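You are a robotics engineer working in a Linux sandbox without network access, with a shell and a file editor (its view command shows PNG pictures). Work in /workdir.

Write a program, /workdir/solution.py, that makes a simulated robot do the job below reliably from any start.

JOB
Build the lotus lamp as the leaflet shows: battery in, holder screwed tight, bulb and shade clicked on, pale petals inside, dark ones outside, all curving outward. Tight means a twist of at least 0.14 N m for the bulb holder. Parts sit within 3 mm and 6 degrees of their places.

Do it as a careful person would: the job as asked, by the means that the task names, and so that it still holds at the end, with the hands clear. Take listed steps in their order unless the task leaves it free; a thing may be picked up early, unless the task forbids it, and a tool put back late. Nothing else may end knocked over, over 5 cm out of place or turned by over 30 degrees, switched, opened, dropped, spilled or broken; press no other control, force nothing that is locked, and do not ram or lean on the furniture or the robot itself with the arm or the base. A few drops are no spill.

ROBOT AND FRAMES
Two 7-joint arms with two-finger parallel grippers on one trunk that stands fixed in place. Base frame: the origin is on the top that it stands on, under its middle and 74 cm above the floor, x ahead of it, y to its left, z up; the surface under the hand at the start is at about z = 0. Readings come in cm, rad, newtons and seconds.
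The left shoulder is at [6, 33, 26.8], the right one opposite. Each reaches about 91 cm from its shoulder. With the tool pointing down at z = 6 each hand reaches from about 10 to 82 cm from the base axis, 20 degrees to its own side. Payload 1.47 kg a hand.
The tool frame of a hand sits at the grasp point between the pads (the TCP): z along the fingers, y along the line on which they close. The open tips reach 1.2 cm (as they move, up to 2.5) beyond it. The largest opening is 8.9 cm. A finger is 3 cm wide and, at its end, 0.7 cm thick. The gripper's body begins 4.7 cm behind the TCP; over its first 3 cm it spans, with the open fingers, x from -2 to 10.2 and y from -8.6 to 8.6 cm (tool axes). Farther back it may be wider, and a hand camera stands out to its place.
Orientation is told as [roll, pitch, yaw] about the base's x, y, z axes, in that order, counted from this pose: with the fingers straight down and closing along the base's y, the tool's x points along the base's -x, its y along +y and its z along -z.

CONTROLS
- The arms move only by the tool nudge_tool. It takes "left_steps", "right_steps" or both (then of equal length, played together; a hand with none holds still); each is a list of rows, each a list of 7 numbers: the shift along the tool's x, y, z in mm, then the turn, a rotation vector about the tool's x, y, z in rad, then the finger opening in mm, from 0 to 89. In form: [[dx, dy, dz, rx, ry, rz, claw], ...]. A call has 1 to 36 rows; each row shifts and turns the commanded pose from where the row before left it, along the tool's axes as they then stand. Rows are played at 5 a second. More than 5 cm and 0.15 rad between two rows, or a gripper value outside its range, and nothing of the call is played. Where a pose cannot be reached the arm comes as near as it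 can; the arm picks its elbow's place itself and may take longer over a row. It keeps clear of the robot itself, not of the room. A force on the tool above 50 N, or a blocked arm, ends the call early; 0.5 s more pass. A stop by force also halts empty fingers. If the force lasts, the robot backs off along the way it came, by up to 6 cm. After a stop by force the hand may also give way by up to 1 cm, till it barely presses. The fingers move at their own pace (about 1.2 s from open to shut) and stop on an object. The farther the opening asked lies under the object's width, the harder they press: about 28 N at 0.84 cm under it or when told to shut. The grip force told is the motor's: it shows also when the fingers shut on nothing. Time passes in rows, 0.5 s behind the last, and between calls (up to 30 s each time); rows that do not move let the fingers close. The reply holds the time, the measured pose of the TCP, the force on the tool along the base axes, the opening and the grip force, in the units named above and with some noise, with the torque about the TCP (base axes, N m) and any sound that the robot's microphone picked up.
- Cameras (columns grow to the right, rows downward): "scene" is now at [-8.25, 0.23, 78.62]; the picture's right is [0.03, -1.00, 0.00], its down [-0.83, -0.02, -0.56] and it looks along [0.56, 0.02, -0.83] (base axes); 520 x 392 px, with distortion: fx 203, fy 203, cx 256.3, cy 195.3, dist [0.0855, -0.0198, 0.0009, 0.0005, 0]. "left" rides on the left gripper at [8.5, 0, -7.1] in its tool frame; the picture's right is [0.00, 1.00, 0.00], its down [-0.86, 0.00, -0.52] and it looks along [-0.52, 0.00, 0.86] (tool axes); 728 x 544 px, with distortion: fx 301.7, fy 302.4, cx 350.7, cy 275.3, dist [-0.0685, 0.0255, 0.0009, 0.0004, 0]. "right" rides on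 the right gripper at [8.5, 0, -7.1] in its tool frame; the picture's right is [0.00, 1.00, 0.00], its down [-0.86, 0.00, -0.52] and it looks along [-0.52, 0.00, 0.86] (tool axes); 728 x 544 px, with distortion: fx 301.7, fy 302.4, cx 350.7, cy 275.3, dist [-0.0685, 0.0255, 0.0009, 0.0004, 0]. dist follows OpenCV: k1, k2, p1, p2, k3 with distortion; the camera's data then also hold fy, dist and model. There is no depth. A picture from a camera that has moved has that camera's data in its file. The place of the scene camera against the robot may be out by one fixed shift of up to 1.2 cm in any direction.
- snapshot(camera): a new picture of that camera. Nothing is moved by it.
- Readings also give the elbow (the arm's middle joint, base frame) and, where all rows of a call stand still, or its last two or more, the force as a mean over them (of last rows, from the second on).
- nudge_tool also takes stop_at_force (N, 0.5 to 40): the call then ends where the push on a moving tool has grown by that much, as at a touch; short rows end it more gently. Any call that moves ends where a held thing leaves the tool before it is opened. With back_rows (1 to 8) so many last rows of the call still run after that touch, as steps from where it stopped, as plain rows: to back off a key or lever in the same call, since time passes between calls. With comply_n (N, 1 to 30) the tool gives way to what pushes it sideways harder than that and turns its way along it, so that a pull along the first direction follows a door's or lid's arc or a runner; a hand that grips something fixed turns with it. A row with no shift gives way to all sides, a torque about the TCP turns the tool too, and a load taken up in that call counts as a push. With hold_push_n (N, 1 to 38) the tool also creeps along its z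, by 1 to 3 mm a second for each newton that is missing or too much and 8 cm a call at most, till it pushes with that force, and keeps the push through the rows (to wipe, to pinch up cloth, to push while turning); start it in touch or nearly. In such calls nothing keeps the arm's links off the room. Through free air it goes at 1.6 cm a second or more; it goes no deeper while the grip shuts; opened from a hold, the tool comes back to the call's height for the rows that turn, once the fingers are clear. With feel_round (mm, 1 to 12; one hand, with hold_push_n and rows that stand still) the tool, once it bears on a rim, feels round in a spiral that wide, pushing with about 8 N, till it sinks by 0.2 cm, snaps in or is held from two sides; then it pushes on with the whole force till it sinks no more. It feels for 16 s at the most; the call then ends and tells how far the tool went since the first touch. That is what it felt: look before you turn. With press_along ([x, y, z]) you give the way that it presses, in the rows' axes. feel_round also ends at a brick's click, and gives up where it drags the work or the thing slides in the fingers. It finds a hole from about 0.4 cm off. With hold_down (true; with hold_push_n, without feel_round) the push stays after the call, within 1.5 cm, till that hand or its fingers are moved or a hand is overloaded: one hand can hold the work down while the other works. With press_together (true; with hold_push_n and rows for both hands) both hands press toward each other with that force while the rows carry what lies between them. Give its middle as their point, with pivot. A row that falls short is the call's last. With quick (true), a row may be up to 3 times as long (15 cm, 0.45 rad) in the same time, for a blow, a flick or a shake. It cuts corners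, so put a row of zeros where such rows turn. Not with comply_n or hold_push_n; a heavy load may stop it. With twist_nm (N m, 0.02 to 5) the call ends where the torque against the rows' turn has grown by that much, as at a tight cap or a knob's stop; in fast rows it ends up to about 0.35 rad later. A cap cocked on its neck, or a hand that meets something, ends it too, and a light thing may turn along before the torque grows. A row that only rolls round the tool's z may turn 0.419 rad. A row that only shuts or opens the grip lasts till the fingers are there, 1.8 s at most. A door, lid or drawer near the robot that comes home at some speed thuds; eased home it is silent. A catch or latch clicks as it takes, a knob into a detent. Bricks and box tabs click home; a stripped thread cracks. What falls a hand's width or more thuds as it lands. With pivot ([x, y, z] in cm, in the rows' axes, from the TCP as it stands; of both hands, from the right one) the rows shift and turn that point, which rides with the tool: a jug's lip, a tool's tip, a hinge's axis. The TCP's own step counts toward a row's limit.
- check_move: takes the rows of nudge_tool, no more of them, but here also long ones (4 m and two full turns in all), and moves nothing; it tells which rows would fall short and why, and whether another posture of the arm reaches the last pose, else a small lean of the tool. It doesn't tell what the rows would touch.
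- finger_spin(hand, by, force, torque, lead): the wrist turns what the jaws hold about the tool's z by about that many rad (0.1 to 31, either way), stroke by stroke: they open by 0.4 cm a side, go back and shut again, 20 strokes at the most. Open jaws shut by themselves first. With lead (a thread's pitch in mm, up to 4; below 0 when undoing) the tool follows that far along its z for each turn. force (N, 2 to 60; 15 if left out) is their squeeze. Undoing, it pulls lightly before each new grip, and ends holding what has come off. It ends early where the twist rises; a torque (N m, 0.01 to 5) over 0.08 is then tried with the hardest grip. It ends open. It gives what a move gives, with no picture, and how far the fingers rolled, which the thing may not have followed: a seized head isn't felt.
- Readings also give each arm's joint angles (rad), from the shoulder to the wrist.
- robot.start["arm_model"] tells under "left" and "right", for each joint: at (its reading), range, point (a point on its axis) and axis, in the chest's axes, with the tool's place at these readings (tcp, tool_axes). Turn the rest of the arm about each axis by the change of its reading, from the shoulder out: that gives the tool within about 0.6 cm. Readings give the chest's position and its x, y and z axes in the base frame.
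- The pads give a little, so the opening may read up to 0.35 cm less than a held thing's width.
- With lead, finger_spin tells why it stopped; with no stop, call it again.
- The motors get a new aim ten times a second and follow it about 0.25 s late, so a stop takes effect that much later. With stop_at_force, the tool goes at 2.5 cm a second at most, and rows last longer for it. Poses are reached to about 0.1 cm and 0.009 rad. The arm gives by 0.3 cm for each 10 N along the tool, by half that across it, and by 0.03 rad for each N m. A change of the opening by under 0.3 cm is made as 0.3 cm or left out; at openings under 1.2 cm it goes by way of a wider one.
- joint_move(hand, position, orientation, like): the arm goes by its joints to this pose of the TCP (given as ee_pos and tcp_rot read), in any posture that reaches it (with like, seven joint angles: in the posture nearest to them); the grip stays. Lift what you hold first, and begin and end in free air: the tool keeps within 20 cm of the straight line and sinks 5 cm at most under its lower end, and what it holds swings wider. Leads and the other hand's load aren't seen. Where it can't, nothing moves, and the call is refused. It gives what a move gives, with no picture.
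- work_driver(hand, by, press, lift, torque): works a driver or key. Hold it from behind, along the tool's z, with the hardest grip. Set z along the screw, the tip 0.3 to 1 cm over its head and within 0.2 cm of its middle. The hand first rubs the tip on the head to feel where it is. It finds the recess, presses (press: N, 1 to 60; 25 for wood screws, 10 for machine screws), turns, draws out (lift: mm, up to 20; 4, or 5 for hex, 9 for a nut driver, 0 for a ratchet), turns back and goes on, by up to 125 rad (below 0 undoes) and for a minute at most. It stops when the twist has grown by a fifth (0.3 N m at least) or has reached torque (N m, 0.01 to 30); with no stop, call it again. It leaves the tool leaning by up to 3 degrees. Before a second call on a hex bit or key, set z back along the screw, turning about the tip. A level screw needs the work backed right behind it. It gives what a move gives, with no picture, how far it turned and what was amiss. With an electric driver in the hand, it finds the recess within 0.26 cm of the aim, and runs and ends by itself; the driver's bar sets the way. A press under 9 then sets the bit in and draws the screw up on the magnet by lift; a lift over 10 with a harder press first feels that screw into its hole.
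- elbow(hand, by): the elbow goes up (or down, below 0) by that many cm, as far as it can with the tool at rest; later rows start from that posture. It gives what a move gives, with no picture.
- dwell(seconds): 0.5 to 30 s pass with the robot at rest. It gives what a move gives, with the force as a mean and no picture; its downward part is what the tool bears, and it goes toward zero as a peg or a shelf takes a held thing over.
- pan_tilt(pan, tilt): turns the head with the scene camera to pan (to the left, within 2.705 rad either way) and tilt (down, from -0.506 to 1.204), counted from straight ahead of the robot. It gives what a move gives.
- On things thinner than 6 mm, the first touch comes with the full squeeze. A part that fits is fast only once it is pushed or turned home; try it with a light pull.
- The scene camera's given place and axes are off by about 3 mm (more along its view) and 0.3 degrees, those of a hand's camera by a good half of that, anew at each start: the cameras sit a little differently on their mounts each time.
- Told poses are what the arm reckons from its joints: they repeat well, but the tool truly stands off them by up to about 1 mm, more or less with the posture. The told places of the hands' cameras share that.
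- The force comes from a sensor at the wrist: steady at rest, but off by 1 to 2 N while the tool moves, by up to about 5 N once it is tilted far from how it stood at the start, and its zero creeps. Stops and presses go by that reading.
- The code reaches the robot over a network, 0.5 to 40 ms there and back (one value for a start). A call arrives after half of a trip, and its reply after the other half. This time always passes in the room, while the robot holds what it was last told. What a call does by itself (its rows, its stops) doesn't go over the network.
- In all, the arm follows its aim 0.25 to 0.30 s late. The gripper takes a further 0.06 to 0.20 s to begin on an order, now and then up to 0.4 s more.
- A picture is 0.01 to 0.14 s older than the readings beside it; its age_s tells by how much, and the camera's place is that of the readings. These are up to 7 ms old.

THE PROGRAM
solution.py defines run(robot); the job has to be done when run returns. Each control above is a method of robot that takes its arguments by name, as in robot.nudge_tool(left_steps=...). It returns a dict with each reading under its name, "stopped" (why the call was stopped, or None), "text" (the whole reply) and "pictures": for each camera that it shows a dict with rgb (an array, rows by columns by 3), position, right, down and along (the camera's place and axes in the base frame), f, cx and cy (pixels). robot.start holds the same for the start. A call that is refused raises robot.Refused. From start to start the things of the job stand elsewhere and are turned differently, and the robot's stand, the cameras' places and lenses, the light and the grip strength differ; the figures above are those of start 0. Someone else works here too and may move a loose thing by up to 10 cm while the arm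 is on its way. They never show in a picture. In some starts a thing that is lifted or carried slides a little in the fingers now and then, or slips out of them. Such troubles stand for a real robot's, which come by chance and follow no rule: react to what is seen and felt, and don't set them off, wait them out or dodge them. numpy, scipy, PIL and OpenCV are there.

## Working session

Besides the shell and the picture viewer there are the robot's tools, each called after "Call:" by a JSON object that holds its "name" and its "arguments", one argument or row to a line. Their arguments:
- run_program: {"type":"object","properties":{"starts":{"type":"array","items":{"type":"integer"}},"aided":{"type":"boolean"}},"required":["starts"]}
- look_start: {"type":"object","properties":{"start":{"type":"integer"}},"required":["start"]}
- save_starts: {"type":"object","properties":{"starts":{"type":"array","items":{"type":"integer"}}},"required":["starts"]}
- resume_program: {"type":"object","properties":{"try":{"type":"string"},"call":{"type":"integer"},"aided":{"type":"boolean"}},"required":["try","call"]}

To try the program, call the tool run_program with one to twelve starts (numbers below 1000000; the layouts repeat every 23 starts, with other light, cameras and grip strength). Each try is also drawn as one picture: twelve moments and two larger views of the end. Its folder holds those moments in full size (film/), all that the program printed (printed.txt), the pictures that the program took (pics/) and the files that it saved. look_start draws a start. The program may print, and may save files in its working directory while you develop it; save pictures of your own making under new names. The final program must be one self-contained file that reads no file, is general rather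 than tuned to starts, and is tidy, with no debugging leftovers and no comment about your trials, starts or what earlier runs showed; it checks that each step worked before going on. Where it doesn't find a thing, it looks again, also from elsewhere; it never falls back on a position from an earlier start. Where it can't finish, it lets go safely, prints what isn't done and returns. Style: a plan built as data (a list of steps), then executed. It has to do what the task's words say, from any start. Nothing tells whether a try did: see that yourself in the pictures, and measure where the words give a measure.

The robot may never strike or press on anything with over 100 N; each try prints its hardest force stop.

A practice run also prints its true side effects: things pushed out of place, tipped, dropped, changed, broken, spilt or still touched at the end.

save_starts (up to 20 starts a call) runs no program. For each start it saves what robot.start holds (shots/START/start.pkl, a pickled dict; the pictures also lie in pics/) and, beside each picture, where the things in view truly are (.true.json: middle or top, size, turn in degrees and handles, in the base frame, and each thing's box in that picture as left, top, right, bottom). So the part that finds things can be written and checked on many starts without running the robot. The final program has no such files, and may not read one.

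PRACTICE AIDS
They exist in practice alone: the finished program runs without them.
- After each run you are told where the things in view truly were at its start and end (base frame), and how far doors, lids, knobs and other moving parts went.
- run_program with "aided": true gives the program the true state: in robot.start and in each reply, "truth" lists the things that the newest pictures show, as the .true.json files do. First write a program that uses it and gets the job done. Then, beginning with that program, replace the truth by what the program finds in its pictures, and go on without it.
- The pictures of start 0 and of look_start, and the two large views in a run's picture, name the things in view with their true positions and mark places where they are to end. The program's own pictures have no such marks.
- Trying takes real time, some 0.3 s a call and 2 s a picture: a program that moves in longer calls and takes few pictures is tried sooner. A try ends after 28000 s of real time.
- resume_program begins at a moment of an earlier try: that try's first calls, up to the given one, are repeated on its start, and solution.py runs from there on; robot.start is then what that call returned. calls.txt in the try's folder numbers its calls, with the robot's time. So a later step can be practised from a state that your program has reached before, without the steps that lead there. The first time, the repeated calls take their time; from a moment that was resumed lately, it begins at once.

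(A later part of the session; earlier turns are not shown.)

```bash
cd /workdir && sed -n 330,400p src/60_hands.py && cat src/70_plan.py
```

```text
                                                             -0.05)[0].min(initial=99) < touch + length + 0.7]
            if lengths:
                return [(pose @ shift(touch), opening, length) for length in lengths]
        return []

    def pushed(self, thing, move):
        """The thing as it would lie after this move, level and on the floor."""
        across = thing.pose[:3, 0]
        level = spin(np.cross(across, unit(across * (1, 1, 0))) * thing.kind.is_petal)
        moved = Thing(thing.kind, frame(level, thing.middle + move) @ shift(*-thing.middle) @ thing.pose)
        moved.pose[2, 3] -= (moved.points[:, 2] - self.bench.floor(moved.points)).min()
        return moved

    def prospect(self, arm, thing, move):
        """How good a grasp is to be had on the thing after this move, less for what it runs into; None if it must not be made."""
        bench, solids, moved = self.bench, self.bench.solids(thing), self.pushed(thing, move)
        swept = np.concatenate([thing.points + share * move for share in (0.25, 0.5, 0.75, 1)])
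        before, after = (carry(inverse(bench.board), there.points) for there in (thing, moved))
        floor = bench.floor(swept)
        if np.mean(floor < 0) > 0.03 or in_leaflet(after, 1).mean() > in_leaflet(before, 1).mean() + 0.02:
            return None
        gaps, nearest = cKDTree(solids[:, :2]).query(swept[:, :2], 3)
        blocked = ((gaps < 0.5) & (solids[nearest, 2] > swept[:, 2:] + 0.3)).any(1).mean()
        grasps = rank_grasps(moved, solids, bench.floor)[:12]
        strains = arm.postures([grasp.pose for grasp in grasps])[1].min(1) if grasps else []
        merit = max([grasp.merit - 0.4 * strain for grasp, strain in zip(grasps, strains)] + [-1])
        walled = np.mean([floor_height(after + 1.5 * heading(angle)) > after[:, 2] for angle in np.arange(4) * np.pi / 2])
        handy = 0.05 * np.linalg.norm(move) + 0.1 * move[0] * (before[:, 0].mean() < -13) - 4 * walled
        return merit + handy - 30 * blocked - 2 * np.mean(swept[:, 2] < floor - 0.3)

    def put_down(self, arm, across=False):
        """Lays the part on a free spot of the board or of the table beside it; with across, where the other hand gets at it."""
        bench, thing = self.bench, arm.held
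        level = frame(arm.grasp.pose[:3, :3])
        if arm.grasp.by_end:
            level = frame(FINGERS_DOWN) @ turn(EX, 0.8 * np.sign(thing.pose[1, 1]) * thing.kind.is_petal)
        fingers = lattice((-1.5, 1.5, 3), (-arm.width / 2 - 2, arm.width / 2 + 2, 9), (tip_reach(arm.width), 0, 1))
        taken = cKDTree(bench.solids()[:, :2])
        wanted = [other.points[:, :2] for other in bench.loose if not other.kind.is_petal]
        wanted = cKDTree(np.concatenate(wanted + [[bench.base[:2, 3]]]))
        spots = carry(bench.board, lattice((-10, 16, 14), (-40, 48, 45), (0, 0, 1)))
        spots[:, 2] = bench.floor(spots)
        goals, costs = [], []
        for yaw in np.arange(0, 6.2, np.pi / 6):
            pose = turn(EZ, yaw) @ level
            points = carry(pose, np.r_[thing.points[::4], fingers])
            origin = np.r_[carry(pose, thing.middle)[:2], points[:, 2].min()]
            placed = spots[:, None] + points - origin
            room = np.minimum(taken.query(placed[..., :2], distance_upper_bound=3)[0],
                              wanted.query(placed[..., :2], distance_upper_bound=6)[0] - 2.5).min(1).clip(max=3)
            uneven = np.ptp(bench.floor(placed.reshape(-1, 3)).reshape(len(spots), -1), axis=1) > 0
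            from_lamp = np.linalg.norm(spots - bench.base[:3, 3], axis=1)
            cost = 0.03 * np.linalg.norm(spots - arm.pose[:3, 3], axis=1) - 3 * room - 0.4 * from_lamp.clip(max=21)
            cost += 9 * uneven - 2 * spots[:, 2] + 0.5 * np.maximum(-arm.side * spots[:, 1] - 20, 0)
            cost += across * 0.5 * np.clip(arm.side * spots[:, 1] - 8, 0, 12)
            for i in np.argsort(cost)[:2]:
                goals.append(shift(*spots[i] - origin) @ pose)
                costs.append(cost[i])
        arm.other.rest()
        best = arm.choose([[shift(z=12) @ goal, goal] for goal in goals], np.array(costs), 12)
        if best is None:
            raise Trouble(f'there is no place to put the {thing.kind.name} down')
        arm.slide(shift(z=4) @ goals[best], must=True)
        if arm.feel(goals[best], 3) > 1.5:
            raise Changed(f'something is in the way of laying the {thing.kind.name} down', carry(goals[best], thing.middle))
        spot = bench.release(arm).middle
        arm.slide(arm.target @ shift(z=-6), shift(z=6) @ arm.target @ shift(z=-6))
        bench.search(spot)


# ---------------------------------------------------------------------------- the plan

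@dataclass(eq=False)
class Step:
    """One part to fit. Heights are counted from its seat."""
    title: str
    kind: Kind
    seat: np.ndarray          # the part's pose when it is home, in the frame of the lamp's base
    rim: float                # the height at which it meets its place
    rest: float               # the height down to which it is lowered
    finish: str               # what is then done to it
    standoff: float = 0.0     # how far outside of its place it comes down, to pass the parts that are there


PLAN = [Step('battery in', BATTERY_KIND, shift(z=2.9), 2.3, 0.6, 'drop_in'),
        Step('holder screwed tight', HOLDER_KIND, shift(z=4.05), 2.3, 0.95, 'screw'),
        Step('bulb clicked on', BULB_KIND, shift(z=7.15), 0.8, 0.1, 'click'),
        Step('shade clicked on', SHADE_KIND, shift(z=7.0), 1.0, 0.1, 'click')]
PLAN += [Step(f'{kind.name} in socket {k + 1}', kind, SOCKETS[kind.shape][k] @ shift(z=-1.78), 1.78, 0.0, 'leave', standoff)
         for kind, standoff in ((PALE_KIND, 0.0), (DARK_KIND, 2.0)) for k in (0, 2, 4, 6, 1, 3, 5, 7)]

ATTEMPTS = 12
TIGHT = 0.25                  # N m
PITCH = 0.2                   # of the holder's thread
LIGHT, FIRM = 3, 28           # N


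class Builder:
    """Carries out the plan's steps and checks each."""

    def __init__(self, robot):
        self.body = Body(robot)
        self.bench = Bench(self.body)
        self.fetcher = Fetcher(self.bench, [Thing(step.kind, step.seat) for step in PLAN])
        self.done, self.setbacks = {}, 0              # setbacks: with the part that is in hand

    def carry_out(self, step):
        """Tries the step until it has worked; whether it has."""
        trouble, self.setbacks, self.fetcher.misses = None, 0, []
        for attempt in range(ATTEMPTS):
            try:
                if trouble:
                    self.recover(trouble, attempt)
                arm = self.fetcher.fetch(Thing(step.kind, self.bench.base @ step.seat))
                self.lower(arm, step, self.bring(arm, step))
                self.note_fitted(step, getattr(self, step.finish)(arm, step))
                return True
            except Exception as error:
                trouble = error
                print(f'{step.title}: {trouble}')
        return False

    def note_fitted(self, step, thing):
        self.bench.loose.remove(thing)
        thing.pose = self.bench.base @ step.seat
        self.bench.fitted.append(thing)
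        self.bench.update()
        self.done[step] = thing

    def stand_back(self):
        """Takes the hands back from what they are at, and returns the spots where a part was lost."""
        spots = []
        for arm in self.bench.arms:
            arm.target = arm.pose
            if arm.held and not arm.holds:
                arm.held = None
                spots.append(arm.pose[:3, 3])
        for arm in sorted(self.bench.arms, key=lambda arm: bool(arm.held)):
            if not arm.held and arm.holds:
                arm.grip(arm.width + 1.2)
            if arm.room(arm.joints[None])[0] < 1.5:
                arm.ease(arm.pose @ shift(z=-8))
        return spots

    def recover(self, trouble, attempt):
        """Gets the hands clear and finds out afresh what the trouble has put in doubt."""
        for spot in self.stand_back() + ([trouble.spot] if isinstance(trouble, Changed) else []):
            self.bench.search(spot)
        if isinstance(trouble, Missing):
            self.bench.survey(30 + 3 * (attempt % 2), 2 * (attempt % 4) - 2)
        if isinstance(trouble, Misfit):
            self.bench.look_for_base()
        arm = self.fetcher.laden()
        self.setbacks = self.setbacks + 1 if arm else 0
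        if arm and (isinstance(trouble, Awkward) or self.setbacks > 2):
            self.fetcher.put_down(arm)
            self.setbacks = 0
        elif arm and arm.grasp.by_end:
            self.fetcher.show(arm)

    def tool_over(self, arm, seat, height, standoff=0.0):
        return self.bench.base @ seat @ shift(0, standoff, height) @ inverse(arm.held.pose)

    def bring(self, arm, step):
        """Carries the part to just over its place; returns the seat, turned as suits the arm."""
        bench = self.bench
        seats = [step.seat @ turn(EZ, angle) for angle in ([0] if step.kind.is_petal else np.arange(0, 6.2, 0.5))]
        top = max([thing.points[:, 2].max() for thing in bench.fitted] + [6])
        heights = [top + 2 - step.seat[2, 3]] + [8, 5.5] * (step.standoff > 0)
        options = list(itertools.product(heights, seats))
        for least in (0.42, 0.25, 0.15):
            arm.other.rest()
            paths = [[self.tool_over(arm, seat, height, step.standoff), self.tool_over(arm, seat, 0)] for height, seat in options]
            best = arm.choose(paths, [-0.2 * height for height, _ in options])
            if best is None:
                self.fetcher.misses.append(arm)
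                raise Awkward(f'the {arm.name} hand finds no way to the lamp')
            seat, near = options[best][1], step.rim + 1.2
            if self.look_ahead(arm, least):
                arm.slide(self.tool_over(arm, seat, near, step.standoff), self.tool_over(arm, seat, near), step=2, must=True)
                if self.look_ahead(arm, least):
                    return seat
                arm.slide(self.tool_over(arm, seat, near, step.standoff), paths[best][0], step=2, must=True)
            self.fetcher.show(arm)
        raise Trouble(f'the {step.kind.name} keeps sliding in the fingers')

    def look_ahead(self, arm, least):
        """Looks at the part in hand and at the lamp below; whether the part sits as it did."""
        view, before = arm.look(), self.bench.base
        steady = arm.steady(view, least)
        self.bench.follow_base(view.behind([Thing(arm.held.kind, arm.pose @ arm.held.pose)]))
        if apart(before, self.bench.base)[0] > 1.5:
            raise Trouble('the lamp has moved')
        return steady

    def lower(self, arm, step, seat):
        """Lets the part down into its place, feeling round for it if it lands on the rim."""
        def too_high():
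            arm.check()
            return (inverse(self.bench.base @ seat) @ arm.pose @ arm.held.pose)[2, 3] > step.rest + 0.4

        arm.ease(self.tool_over(arm, seat, step.rim + 0.9))
        arm.slide(self.tool_over(arm, seat, step.rim + 0.5))
        arm.bear(self.tool_over(arm, seat, step.rest - 0.45), LIGHT)
        if too_high():
            arm.feel_round()
        if too_high():
            self.lift_out(arm, step, seat, 'does not go in')

    def lift_out(self, arm, step, seat, fault):
        """Gives up this attempt, with the part in hand and clear of the lamp."""
        arm.ease(shift(z=step.rim + 1.2) @ arm.target, 0.7)
        above = self.tool_over(arm, seat, step.rim + 1.2, step.standoff)
        arm.slide(above, shift(z=9) @ above, step=2)
        raise Misfit(f'the {step.kind.name} {fault}')

    def look_back(self, arm, thing):
        """Takes the open hand back from the part, and returns its view of it."""
        arm.ease(arm.target @ shift(z=-5))
        arm.slide(shift(z=4) @ arm.target, opening=FULL_OPEN)
        view = arm.look()
        self.bench.follow_base(view.behind([thing]))
        return view

    def touch(self, arm, step, force):
        """Presses the part with the shut fingertips, and returns how far above its seat it then is."""
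        top = self.bench.base @ step.seat @ shift(z=step.kind.shape.points[:, 2].max())
        on_top = aim(-EZ, arm.pose[:3, 0], top[:3, 3]) @ shift(z=-tip_reach(0))
        arm.slide(shift(z=step.rim + 1.2) @ on_top, step=1.5, must=True)
        arm.grip(0)
        arm.bear(shift(z=-0.8) @ on_top, force, straight=force > LIGHT)
        height = arm.pose[2, 3] - on_top[2, 3]
        arm.slide(shift(z=1) @ on_top, step=0.4)
        arm.slide(shift(z=step.rim + 3) @ on_top)
        arm.grip(step.kind.width + 2)
        return height

    def hand_on(self, arm, step, height):
        """The tool's pose, turned as it is now, in the end grasp on a round part that stands this high over its seat."""
        tips = self.bench.base @ step.seat @ shift(z=height) @ step.kind.tips
        return aim(-EZ, arm.pose[:3, 0], tips[:3, 3]) @ shift(z=-tip_reach(step.kind.width))

    def take_back(self, arm, step, thing, height, fault):
        """Takes a part that isn't fitted as it should be off its place again.

        It returns only if a light pull shows that the part has clicked on after all.
        """
        toppled = shift(z=step.rim + step.kind.width / 2) @ turn(EY, np.pi / 2) @ shift(*-step.kind.shape.middle)
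        thing.pose = self.bench.base @ step.seat @ toppled
        for _ in range(3 if height > -0.5 else 0):
            thing.pose = self.bench.base @ step.seat @ shift(z=max(height, 0))
            arm.feel(self.hand_on(arm, step, max(height, 0)), 4)
            if step.kind is HOLDER_KIND:
                self.spin(arm, -30, 3 * TIGHT)
            if not self.fetcher.squeeze(arm, step.kind, step.kind.width):
                break
            if not arm.slide(shift(z=1) @ arm.target, step=0.2, stop_at_force=5):
                self.bench.loose.remove(thing)
                arm.held = Thing(step.kind, inverse(step.kind.end_grasps()[0]))
                self.lift_out(arm, step, inverse(self.bench.base) @ self.hand_on(arm, step, 0) @ arm.held.pose, fault)
            arm.grip(step.kind.width + 2)
            if step.finish == 'click' and abs(height) < 0.4:
                self.look_back(arm, thing)
                return
        raise Changed(f'the {step.kind.name} {fault}', thing.middle)

    def spin(self, arm, angle, torque):
        """Spins the holder on or off by about this angle; whether it was stopped by this torque."""
        reply = self.body.call('finger_spin', hand=arm.name, by=angle, force=25, torque=torque,
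                               lead=10 * PITCH * np.sign(angle))
        arm.target, arm.opening = arm.pose, arm.width
        return 'torque asked' in str(reply['stopped'])

    def tighten(self, arm, stroke=2.4):
        """Turns the holder on by one stroke, the last of it in small steps; whether the wrist then feels it tight."""
        arm.slide(arm.target @ turn(EZ, min(0, arm.roll_room() - stroke - 0.6)), turn_step=0.3, must=True)
        if not self.fetcher.squeeze(arm, HOLDER_KIND, HOLDER_KIND.width):
            arm.grip(7)
            return False
        idle = arm.torque[2]
        arm.slide(arm.target @ turn(EZ, stroke) @ shift(z=PITCH * stroke / (2 * np.pi)), turn_step=0.1, twist_nm=0.1)
        for _ in range(12):
            if 0.06 < abs(arm.torque[2] - idle) < TIGHT:
                arm.slide(arm.target @ turn(EZ, 0.05))
        tight = abs(arm.torque[2] - idle) >= TIGHT
        arm.grip(7)
        return tight

    def drop_in(self, arm, step):
        thing = self.bench.release(arm)
        self.look_back(arm, thing)
        height = self.touch(arm, step, LIGHT)
        if abs(height) > 0.3:
            self.take_back(arm, step, thing, height, 'is not at its height')
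        return thing

    def screw(self, arm, step):
        thing = self.bench.release(arm)
        arm.grip(7)
        arm.ease(self.hand_on(arm, step, step.rest - 0.1))
        tight = self.spin(arm, 15.5, TIGHT) or any(self.tighten(arm) for _ in range(5))
        self.look_back(arm, thing)
        height = self.touch(arm, step, LIGHT)
        if abs(height) > 0.3 or not tight:
            self.take_back(arm, step, thing, height, 'does not come tight at its height')
        return thing

    def click(self, arm, step):
        thing, snaps = self.bench.release(arm), self.body.snaps
        self.look_back(arm, thing)
        for _ in range(3):
            height = self.touch(arm, step, FIRM)
            if self.body.snaps > snaps:
                return thing
            if abs(height) > 0.4:
                break
        self.take_back(arm, step, thing, height, 'does not click')
        return thing

    def leave(self, arm, step):
        thing = self.bench.release(arm)
        if not self.in_place(step, [self.look_back(arm, thing)]):
            raise Changed(f'the {step.kind.name} does not stand in its socket', thing.middle)
        return thing

    def in_place(self, step, views):
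        home = Thing(step.kind, self.bench.base @ step.seat)
        seen = settle(home, views, (10, 6, 4, 2, 2), (0.2, 0.05))
        return seen.support > 0.25 and filled(seen, views)[1] > 0.5 and np.linalg.norm(seen.middle - home.middle) < 0.8

    def build(self):
        self.bench.locate()
        self.bench.survey()
        for step in PLAN:
            if not self.carry_out(step):
                return

    def stand_down(self):
        """Leaves the hands empty and clear of the lamp."""
        for _ in range(3 * (self.bench.base is not None)):
            try:
                self.stand_back()
                if self.fetcher.laden():
                    self.fetcher.put_down(self.fetcher.laden())
                for arm in self.bench.arms:
                    arm.rest()
                return
            except Trouble as trouble:
                print(f'standing down: {trouble}')


def run(robot):
    builder = Builder(robot)
    try:
        builder.build()
    except Trouble as trouble:
        print(trouble)
    builder.stand_down()
    left = [step.title for step in PLAN if step not in builder.done]
    print(f'Not done: {", ".join(left)}.' if left else 'The lamp is built.')
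```

```bash
cd /workdir && cat src/50_bench.py && cat dev/log.py
```

```text
# ---------------------------------------------------------------------------- what is on the table

class Bench:
    """What is known of the table: the lamp's base, the loose parts and the parts that are fitted."""

    def __init__(self, body):
        self.body, self.arms = body, list(body.arms.values())
        self.board, self.base, self.loose, self.fitted = None, None, [], []
        self.surveyed, self.fresh = False, False      # fresh: nothing was touched since the last stock was taken

    def arm_for(self, spot):
        return self.body.arms['left' if spot[1] > 0 else 'right']

    def floor(self, points):
        """The height of the board or the table under the points."""
        return floor_height(carry(inverse(self.board), points))

    def from_lamp(self, thing):
        return np.linalg.norm((thing.middle - self.base[:3, 3])[:2])

    def fixtures(self):
        return np.r_[carry(self.board, FIXTURES), carry(self.base, BASE_POINTS)]

    def solids(self, without=None):
        """Points on all that stands or lies on the table."""
        things = [thing.points for thing in self.loose + self.fitted if thing is not without]
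        return np.concatenate([self.fixtures()] + things)

    def update(self):
        """Tells the arms what to keep clear of."""
        blanket = lattice((28, 66, 20), (-48, 48, 49), (3.5, 0, 1))
        if not self.surveyed:
            blanket[np.abs(blanket[:, 1] - self.board[1, 3]) > 17, 2] = 13
        self.body.obstacles = cKDTree(np.r_[self.solids(), blanket])
        self.body.corner = carry(self.board, ROOM_CORNER)
        self.body.wood = carry(self.board, BOARD)

    def keep_high(self):
        """Keeps the arms high up and their elbows in, while nothing is known of the room."""
        self.body.obstacles = cKDTree(lattice((10, 66, 29), (-48, 48, 49), (16, 0, 1)))
        self.body.corner = np.array([-16, -54, 1.0])

    def locate(self):
        """Finds the lamp's base and, by looking at it, how each hand camera sits and how it renders colours."""
        pictures = self.body.robot.start['pictures']
        base = find_base([View(pictures[arm.name]) for arm in self.arms])
        for y in (8, -8, 22, -22):
            if base is None:
                self.keep_high()
                arm = self.arm_for((0, y))
                view = arm.watch((45, y, 40), (45, y, 0))
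                base = view and find_base([view])
        if base is None:
            raise Trouble("the lamp's base is not to be seen")
        self.board = self.base = base
        self.update()
        bases, top = [], carry(self.base, SOCKET_TOP * EZ)
        for arm in self.arms:
            arm.other.rest()
            views = [arm.watch(top + 20 * EZ - 5 * heading(angle), top, [angle + np.pi / 2])
                     for angle in arm.side * np.array([1.6, np.pi, -1.6])]
            base, arm.mount = calibrate(self.base, [view for view in views if view])
            bases.append(base)
        self.board = self.base = blend(*bases, 0.5)
        for arm, base in zip(self.arms, bases):
            arm.offset = (self.base - base)[:3, 3]
            arm.target = shift(*arm.offset) @ arm.target

    def follow_base(self, view):
        """Corrects the place of the lamp's base, which slides when it is pushed; whether the view bears it out."""
        def moved(base):
            return [Thing(thing.kind, base @ inverse(self.base) @ thing.pose) for thing in self.fitted]

        def fit(base):
            clear = view.behind(moved(base))
            return fit_base(base, [clear], 0.2) if len(RIMS.edges(clear, RIMS, base)[0]) > 30 else (base, 0.0)

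        base, support = fit(self.base)
        found = find_base([view], yaw_of(self.base)) if support < 0.6 else None
        if found is not None:
            far, clearer = fit(found)
            base, support = (far, clearer) if clearer > max(support + 0.1, 0.52) else (base, support)
        if support > 0.45:
            for thing, there in zip(self.fitted, moved(base)):
                thing.pose = there.pose
            self.base = base
            self.update()
        return support > 0.45

    def look_for_base(self):
        """Has an empty hand look at the lamp's base, from one side after another, until it is made out."""
        arm = next(arm for arm in self.arms[::-1] if not arm.held)
        top = carry(self.base, SOCKET_TOP * EZ)
        arm.other.rest()
        for x, y, z in ((0, 0, 26), (10, 12, 19), (-6, 15, 19)):
            view = arm.watch(top + (x, y * arm.side, z), top)
            if view and self.follow_base(view):
                return

    def take_stock(self, views, centre, span, margin):
        """Notes the loose parts that the views show within the span about the centre.

        Those that were known near the rim of that field, or outside of it, are kept.
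        """
        def inside(thing):
            return (np.abs(thing.middle[:2] - centre) < np.subtract(span, margin)).all()

        def merged(found):
            return found + [thing for thing in self.loose if not inside(thing) and not any(alike(thing, other) for other in found)]

        def lacking(found):
            there = merged(found) + self.fitted + [arm.held for arm in self.arms if arm.held]
            return [kind for kind in KINDS if sum(thing.kind is kind for thing in there) < kind.count]

        self.loose = merged(detect([view for view in views if view], self.board, (centre - span, centre + span), lacking,
                                   self.fitted, [thing for thing in self.loose if inside(thing)]))
        self.fresh = self.surveyed = True
        self.update()

    def survey(self, height=30, aside=0):
        """Looks over the whole board and its surroundings, from above."""
        views = []
        for arm in self.arms[::-1]:
            arm.other.rest()
            rows = ((-7, (9, 25, 39)), (3, (33, 17, 0)), (13, (9, 25, 39)))
            for x, y in [(x, y + aside) for x, columns in rows for y in columns if y or arm.side < 0]:
                eye, spot = carry(self.board, [(x, arm.side * y, height), (1.3 * x - 1, arm.side * y, 0)])
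                views.append(arm.watch(eye, spot, (-2.2, -np.pi / 2, -0.9)))
        self.take_stock(views, self.board[:2, 3] + (-1, 0), np.array([26, 55 + aside]), 0)

    def search(self, spot):
        """Looks afresh at the surroundings of the spot."""
        arm = self.arm_for(spot)
        arm = arm.other if arm.held else arm
        arm.other.rest()
        middle = np.r_[np.clip(spot[:2] - self.board[:2, 3], (-8, -42), (12, 42)) + self.board[:2, 3], 0]
        views = [arm.watch(middle + (x, y, 31), (spot[0] + x / 2, spot[1] + y / 2, 0))
                 for x, y in ((-5, -7), (5, -7), (5, 7), (-5, 7))]
        self.take_stock(views, spot[:2], np.array([19, 19]), 8)

    def release(self, arm):
        """Opens the hand a little and returns the part, which is then loose."""
        thing = Thing(arm.held.kind, arm.pose @ arm.held.pose)
        self.loose.append(thing)
        self.fresh, arm.held = False, None
        arm.grip(arm.width + 1.2)
        self.update()
        return thing

    def before(self, view, thing):
        """The view without the tall parts that stand before the thing."""
        top, distance = thing.points[:, 2].max(), np.linalg.norm(thing.middle - view.place)
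        return view.behind([other for other in self.loose + self.fitted if other is not thing
                            and other.points[:, 2].max() > top + 1
                            and np.linalg.norm(other.points - view.place, axis=1).min() < distance - 1])

    def surprising(self, view, spot):
        """Whether the view shows a petal near the spot that isn't known to be there."""
        ground = spot + lattice((-7, 7, 29), (-7, 7, 29), (0, 0, 1))
        local = carry(inverse(self.board), ground)
        pixels = view.project(ground)
        purple = (view.colours(pixels)[:, 0] > 0.35) & (sample(view.behind(self.loose + self.fitted).free, pixels) > 0)
        purple &= (np.abs(local[:, 1]) < 51) & ((local[:, 0] > -16) | (np.abs(local[:, 1]) > 27))
        return ndimage.binary_erosion(purple.reshape(29, 29), np.ones((3, 3))).sum() > 3

# ---- logging of the program's own findings (development only)
import os
SPY = None
def terr(thing, pose=None):
    pose = np.eye(4) if pose is None else pose
    T = pose @ thing.pose; mid = carry(T, thing.kind.shape.middle)
    c = [t for t in SPY.truth or [] if t['name'][:4] == thing.kind.name[:4]]
    if not c: return ''
    t = min(c, key=lambda t: np.linalg.norm(mid - t['centre']))
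    return f'err{mid - t["centre"]} dtilt{np.degrees(np.arccos(np.clip(T[2,2],-1,1))) - t.get("tilt", 0):.0f}' + (f' dyaw{(np.degrees(np.arctan2(T[1,0],T[0,0])) - t["yaw"] + 180) % 360 - 180:.0f}' if thing.kind.is_petal else '')
def dump(tag, **k):
    with open('things.pk', 'ab') as f: pickle.dump(dict(k, tag=tag, n=SPY.n), f)
def wrap(cls, name, before=None, after=None):
    f = getattr(cls, name)
    def g(*a, **k):
        if before: before(*a, **k)
        r = f(*a, **k)
        if after: after(r, *a, **k)
        return r
    setattr(cls, name, g)
def rv(T): return np.degrees(unspin(T[:3, :3])).round(0)
def pack(t): return t and (t.kind.name, t.pose, t.support)
def _step(s, st):
    global BUILDER
    BUILDER = s
    print(f'RES ==== {st.title} t{s.body.reply["clock"]} n{SPY.n} cpu{time.process_time():.0f}')
    save_state()
def save_state():
    s = BUILDER; b = s.bench
    with open('states.pk', 'ab') as f: pickle.dump(dict(n=SPY.n, base=b.base, board=b.board, loose=[pack(t) for t in b.loose], done={k.title: pack(t) for k, t in s.done.items()}, fresh=b.fresh,
        arms={a.name: (a.mount, a.offset, a.target, a.opening, pack(a.held), a.grasp and a.grasp.__dict__) for a in b.arms}), f)
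wrap(Builder, 'carry_out', _step)
wrap(Builder, 'bring', lambda *a: (print(f'RES bring n{SPY.n}'), save_state()))
wrap(Builder, 'recover', lambda *a: save_state())
class Enough(BaseException): pass
def _enough(s, t, attempt):
    if attempt > 5 or s.body.reply['clock'] > 2100 or attempt > 1 and 'tight' in str(t): raise Enough()
wrap(Builder, 'recover', _enough)
wrap(Builder, 'recover', lambda s, t, a: print(f'RES !!!! {type(t).__name__} {t}', '' if isinstance(t, Trouble) else 'RES EXC ' + ''.join(traceback.format_exception(t))))
wrap(Fetcher, 'pick', lambda s, arm, th, g, path: print(f'RES pick {arm.name} {th.kind.name} {th.middle} w{g.width:.1f}/{g.opening:.1f} at{inverse(g.hold)[:3,3]} tilt{np.arccos(-g.pose[2,2]):.2f} m{g.merit:.2f} end{g.by_end}'))
wrap(Fetcher, 'put_down', lambda s, arm, **k: print('RES put_down', k))
wrap(Fetcher, "push", lambda s, th: print(f'RES drag {th.kind.name} {th.middle} n{SPY.n}'), lambda r, s, th: print('RES dragged', r))
wrap(Fetcher, 'hand_over', lambda s, arm: print('RES hand_over'))
wrap(Fetcher, 'show', lambda s, arm, *a: print('RES show', a))
wrap(Builder, 'tighten', None, lambda r, s, arm: print('RES tighten', r))
wrap(Bench, 'look_for_base', lambda s: print('RES look_for_base'))
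wrap(Arm, 'feel_round', lambda s: print('RES feel_round'))
wrap(Builder, 'take_back', lambda s, *a: print('RES take_back', a[3:]))
wrap(Fetcher, 'upside_down', None, lambda r, *a: print('RES upside_down', r))
wrap(Arm, 'bear', None, lambda r, s, g, *a, **k: print(f'RES   bear {(s.pose - g)[:3, 3]} F{s.force}'))
def _stocked(r, s, views, centre, span, margin):
    print(f'RES stock {centre} {[sum(t.kind is k for t in s.loose) for k in KINDS]} cpu{time.process_time():.0f} mem{resource.getrusage(0).ru_maxrss//1024}')
    dump('stock', base=s.base, loose=[(t.kind.name, t.pose, t.support) for t in s.loose], views=[v.n for v in views if v], centre=centre, span=span)
    if not os.path.exists('found.pk'): pickle.dump((s.base, [(t.kind.name, t.pose, t.support) for t in s.loose]), open('found.pk', 'wb'))
wrap(Bench, 'take_stock', None, _stocked)
def _located(r, s):
    print('RES base', s.base[:3, 3], rv(s.base), [a.offset for a in s.arms])
    pickle.dump((s.base, {a.name: (a.mount, a.offset) for a in s.arms}), open('cal.pk', 'wb'))
wrap(Bench, 'locate', None, _located)
_fb = Bench.follow_base
def _follow(s, view):
    b = s.base; r = _fb(s, view); print('RES base moved', (s.base - b)[:3, 3], rv(inverse(b) @ s.base), 'same' * (b is s.base)); return r
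Bench.follow_base = _follow
_settle = settle
def settle(thing, views, *a, **k):
    r = _settle(thing, views, *a, **k)
    who = sys._getframe(1).f_code.co_name
    if who not in ('confirm', 'standing_petals', '<listcomp>', '<genexpr>'):
        print(f'RES   {who} s{r.support:.2f} fill{filled(r, views[-1:])[1]:.2f} d{r.middle - thing.middle} r{rv(inverse(thing.pose) @ r.pose)} {terr(r)}')
        dump(who, kind=thing.kind.name, before=thing.pose, after=r.pose, views=[v.n for v in views])
    return r
_fih = fit_in_hand
def fit_in_hand(thing, views, play):
    r = _fih(thing, views, play); fr = sys._getframe(1)
    while fr.f_code.co_name[0] == '<': fr = fr.f_back
    arm = fr.f_locals['self']
    print(f'RES   {fr.f_back.f_code.co_name}.{fr.f_code.co_name} {len(views)}v s{r.support:.2f} foot{(r.pose - thing.pose)[:3,3]} r{rv(r.pose @ inverse(thing.pose))} {terr(r, arm.pose)}')
    dump('hand', kind=thing.kind.name, before=thing.pose, after=r.pose, views=[v.n for v in views], tool=arm.pose, play=play, arm=arm.name)
    return r
wrap(Arm, 'feel', None, lambda r, s, *a, **k: print(f'RES   feel short{r:.2f} F{s.force}'))
wrap(Builder, 'touch', None, lambda r, s, *a, **k: print(f'RES   touch height{r:.2f} snaps{s.body.snaps}'))
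wrap(Builder, 'lower', None, lambda r, s, arm, st, seat: print(f'RES   lowered {(inverse(s.bench.base @ seat) @ arm.pose @ arm.held.pose)[:3,3]} F{arm.force} w{arm.width}'))
_sq = Fetcher.squeeze
def _squeeze(arm, kind, width):
    r = _sq(arm, kind, width); print(f'RES   squeeze {r} w{arm.width}/{width:.2f} g{arm.grip_force}'); return r
Fetcher.squeeze = staticmethod(_squeeze)
_run = run
START = int(os.getcwd().split('start')[-1])
RESUME = None
def load_state(b, run, n):
    f = open(f'/workdir/runs/{run}/states.pk', 'rb')
    while True:
        s = pickle.load(f)
        if s['n'] == n: break
    KD = {k.name: k for k in KINDS}; un = lambda t: t and Thing(KD[t[0]], t[1], t[2]); bench = b.bench
    bench.board = s.get('board', s['base'])
    bench.base, bench.loose, bench.fresh, bench.surveyed = s['base'], [un(t) for t in s['loose']], s['fresh'], True
    b.done = {st: un(s['done'][st.title]) for st in PLAN if st.title in s['done']}; bench.fitted = list(b.done.values())
    for a in bench.arms:
        a.mount, a.offset, a.target, a.opening, held, g = s['arms'][a.name]; a.held, a.grasp = un(held), g and Grasp(**g)
    bench.update(); SPY.n = n
    return b
def run(robot):
    global SPY, PLAN
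    SPY = robot = Spy(robot)
    PLAN = subset(PLAN)
    if RESUME:
        init = Builder.__init__
        def loaded(s, r): init(s, r); load_state(s, *RESUME)
        Builder.__init__ = loaded; Bench.locate = lambda s: None
        survey = Bench.survey
        def skip(s): Bench.survey = survey
        Bench.survey = skip
    try: _run(robot)
    except Enough: print('gave up early')
    except Exception: print('RES EXC', traceback.format_exc())
    print(f'RES end cpu{time.process_time():.0f} mem{resource.getrusage(0).ru_maxrss//1024}')
    sys.stdout = robot.out
    L = open('log.txt').read().split('\n')
    print(sum('====' in l for l in L), 'steps', sum('!!!!' in l for l in L), 'troubles', 'EXC' * any('RES EXC' in l for l in L), L[-3][:60], L[-2])
def subset(P): return P
```

```bash
cd /workdir && for f in runs/04[0-6]_start*/log.txt; do grep -A3 "RES feel_round" $f | grep -E "nudge_tool" | sed "s|^|$f |" | cut -c1-420 | sed 's/q\[[^]]*\]//g'; done | head -40; cat src/40_kinds.py
```

```text
# ---------------------------------------------------------------------------- parts and grasps

@dataclass(eq=False)
class Kind:
    """A kind of part and the ways to hold it."""
    name: str
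    shape: Shape
    squeeze: float            # how far under the part's width the fingers are sent
    tips: np.ndarray          # where the fingertips are in the end grasp, the one that the part is fitted with
    width: float              # the part's width there
    sides: list               # other grasps: middle of the pads, closing axis (None: any), width, merit

    is_petal = property(lambda self: isinstance(self.shape, Petal))
    count = property(lambda self: 8 if self.is_petal else 1)

    def end_grasps(self, lean=0.0):
        """Tool poses in the part's frame. The tool may lean, in the plane of its pads."""
        centre = self.tips @ shift(z=-1.5 - (0 if self.is_petal else 1.2 * abs(lean)))
        return [centre @ turn(EZ, roll) @ turn(EY, lean) @ shift(z=1.5 - tip_reach(self.width))
                for roll in np.arange(0, 6.2, np.pi if self.is_petal else np.pi / 6)]


def round_kind(name, shape, squeeze, tips, width, sides):
    sides = [(z * EZ, None, across, merit) for z, across, merit in sides] + [(shape.middle, EZ, 2 * shape.middle[2], -0.8)]
    return Kind(name, shape, squeeze, aim(-EZ, EX, tips * EZ), width, sides)


def petal_kind(name, shape):
    pinch, tip = (shape.section(share)[:3, 3] for share in (0.66, 1))
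    sides = [(z * EZ, EX, 1.6, merit) for z, merit in ((0.4, 0.25), (-0.1, 0.1), (-0.6, -0.3))] + [(0.4 * EZ, EY, 0.8, 0.0)]
    sides += [(shape.section(share)[:3, 3], EX, 2 * shape.half_width, merit)
              for share, merit in ((0.22, -0.3), (0.33, 0.0), (0.43, 0.0), (0.6, -0.2))]
    sides += [(shape.section(share)[:3, 3], shape.section(share)[:3, 1], 0.55, 0.1) for share in (0.2, 0.4)]
    return Kind(name, shape, 0.42, aim(pinch - tip, EX, pinch), 0.55, sides)


BATTERY_KIND = round_kind('battery', BATTERY, 0.7, 1.9, 3.0, [(0.0, 3.0, 0), (1.7, 3.0, -0.6)])
HOLDER_KIND = round_kind('holder', HOLDER, 0.8, 1.6, 4.8, [(-0.2, 4.8, 0), (1.5, 4.8, -0.6)])
BULB_KIND = round_kind('bulb', BULB, 0.5, 1.9, 2.0, [(0.05, 1.6, 0), (2.6, 2.0, -0.6), (3.8, 2.0, -0.6)])
SHADE_KIND = round_kind('shade', SHADE, 0.6, 4.0, 4.5, [(z, 4.5, -0.6 * (z > 2)) for z in (0.4, 1.2, 1.9, 3.2, 4.3, 5.4)])
PALE_KIND, DARK_KIND = petal_kind('pale petal', PALE), petal_kind('dark petal', DARK)
KINDS = [BATTERY_KIND, HOLDER_KIND, BULB_KIND, SHADE_KIND, PALE_KIND, DARK_KIND]


@dataclass(eq=False)
class Thing:
    """A part, where it was last seen, and how well the pictures bore that out."""
    kind: Kind
    pose: np.ndarray
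    support: float = 1.0

    points = property(lambda self: carry(self.pose, self.kind.shape.skin))
    middle = property(lambda self: carry(self.pose, self.kind.shape.middle))


@dataclass(eq=False)
class Grasp:
    """A tool pose on a part, and the part's pose in the tool frame there."""
    pose: np.ndarray
    hold: np.ndarray
    width: float
    by_end: bool
    opening: float = 0.0
    merit: float = 0.0


@functools.lru_cache(None)
def hand_points(width):
    return np.concatenate([lattice(*[(a, b, int((b - a) / (0.6 if high[2] > -2 else 1.5)) + 2) for a, b in zip(low, high)])
                           for low, high in hand_boxes(width)])


def second_grasps(kind, grasp):
    """The end grasps that stay clear of a hand which has this grasp on the part, across its length."""
    points = hand_points(round(grasp.width, 1))
    points = points[np.linalg.norm(points - (grasp.hold @ kind.tips)[:3, 3], axis=1) < 12]
    boxes = np.r_[hand_boxes(kind.width), hand_boxes(kind.width + 1.6)]
    ends = kind.end_grasps() if abs(grasp.hold[1, 2]) < 0.8 else []
    return (end for end in ends if box_gaps(boxes, carry(inverse(grasp.hold @ end), points)).min() > 0.1)


@functools.lru_cache(500)
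def leads_on(kind, grasp):
    """Whether a part in this grasp can be fitted, at once or by the other hand."""
    return grasp.by_end or next(second_grasps(kind, grasp), None) is not None


def headroom(tips, width, opening, floor):
    """How far the fingertips, in this frame, are above the floor on their way from the opening to the width."""
    corners = carry(tips, [(x, side * y / 2, 0) for x in (-1.4, 0, 1.4) for side in (-1, 1) for y in (width, opening + 1.4)])
    return (corners[:, 2] - floor(corners)).min()


TILTS = (0, 0.3, -0.3, 0.6, -0.6)


def closings(pose, axis):
    """Lines on which the fingers may close about a part, each with its cost."""
    if axis is None:
        across = unit(np.cross(pose[:3, 2], EZ))
        return [(spin(angle * pose[:3, 2]) @ across, 0.0) for angle in (0, 0.4, -0.4)]
    exact = pose[:3, :3] @ axis
    level = unit(exact * (1, 1, 0))
    lines = [(exact, 0.0)] + [(unit(exact + share * (level - exact)), 0.7 * share * abs(exact[2]))
                              for share in (0.25, 0.5, 1) if 0.08 / share < abs(exact[2]) < 0.6 / share]
    return lines + [(spin(yaw * EZ) @ lines[-1][0], lines[-1][1] + 0.35) for yaw in (0.25, -0.25)]


def grasp_poses(thing, floor):
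    """Ways to take the thing as it lies, whatever is around it: the fingertips' frame, the width, and the merit."""
    kind, pose = thing.kind, thing.pose
    upright = pose[2, 2] > (0.8 if kind.is_petal else 0.87)
    if upright:
        for lean in (0, 0.35, -0.35) if kind.is_petal else (0, 0.3, -0.3, 0.55, -0.55):
            ends = kind.end_grasps(lean)
            for end in ends[:len(ends) // 2]:
                yield pose @ end @ shift(z=tip_reach(kind.width)), kind.width, 1.0 - 1.5 * abs(lean), True
        if not kind.is_petal:
            return
    if pose[2, 2] < -0.87 and not kind.is_petal:
        for roll, lean in itertools.product(np.arange(0, 3, np.pi / 6), (0, 0.3, -0.3)):
            yield pose @ turn(EZ, roll) @ turn(EY, lean) @ shift(z=1.3), kind.width, 1.0 - 1.5 * abs(lean), False
        return
    edges = carry(pose, kind.shape.marks)
    for spot, axis, usual, merit in kind.sides:
        for (closing, cost), tilt in itertools.product(closings(pose, axis), (0.85, -0.85) if upright else TILTS):
            along = spin(tilt * closing) @ unit(closing[2] * closing - EZ)
            if along[2] > -0.62:
                continue
            axes = aim(along, np.cross(closing, along), carry(pose, spot))
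            local = carry(inverse(axes), edges)
            beyond = np.maximum(np.abs(local[:, 0]), local[:, 2]) - 1.5
            local, widest = local[beyond < 0], np.ptp(local[beyond < 0.35, 1])
            low, high = local[:, 1].min(), local[:, 1].max()
            if not -0.6 < high - low - usual < 0.4 or widest > high - low + 0.25:
                continue
            contact = max(local[np.abs(local[:, 1] - y) < 0.1, 2].mean() for y in (low, high))
            tips = axes @ shift(0, (low + high) / 2, contact)
            deepest = min(1.2, (headroom(tips, high - low, high - low + 1.1, floor) - 0.1) / -along[2])
            for bite in [bite for bite, need in ((deepest, 0.15), (0.4, 0.65)) if deepest > need]:
                yield (tips @ shift(z=bite), high - low,
                       merit - cost + min(bite, 0.8, 3 * bite - 0.7) - 1.2 * (1 + along[2]) - 0.15 * abs(tilt), False)


def rank_grasps(thing, obstacles, floor):
    """The grasps that have room, best first."""
    own, grasps = thing.points, []
    near = obstacles[np.linalg.norm(obstacles - thing.middle, axis=1) < 22]
    for tips, width, merit, by_end in grasp_poses(thing, floor):
        pose = tips @ shift(z=-tip_reach(width))
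        shut, back = hand_boxes(width), inverse(pose)
        if not by_end and box_gaps(shut, carry(back, own)).min() < -0.12:
            continue
        local = carry(back, near)
        local = local[(local[:, 2] < 3.3) & (np.abs(local[:, 1]) < width / 2 + 2.8 + 4 * (local[:, 2] < -1.2))
                      & (np.abs(local[:, 0]) < np.where(local[:, 2] < -3.9, 11.2, 2.3))]
        for flip in (np.eye(4), turn(EZ, np.pi)):
            gaps = []
            for margin in (0.7, 0.4):
                wide = hand_boxes(width + 2 * margin)
                swept = np.stack([np.minimum(shut[:, 0], wide[:, 0]), np.maximum(shut[:, 1], wide[:, 1])], 1)
                swept[:, 0, 2] = -40
                gaps.append((min(margin, box_gaps(swept, carry(flip, local)).min(initial=9)), margin))
                if gaps[-1][0] > 0.4:
                    break
            gap, margin = max(gaps)
            if gap > 0:
                hold = flip @ back @ thing.pose
                in_sight = 0.1 * np.clip(carry(hold, thing.kind.shape.middle)[0], -1, 1)
                grasps.append(Grasp(pose @ flip, hold, width, by_end, width + 2 * margin, merit + 1.6 * gap + in_sight))
    return sorted(grasps, key=lambda grasp: -grasp.merit)
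```

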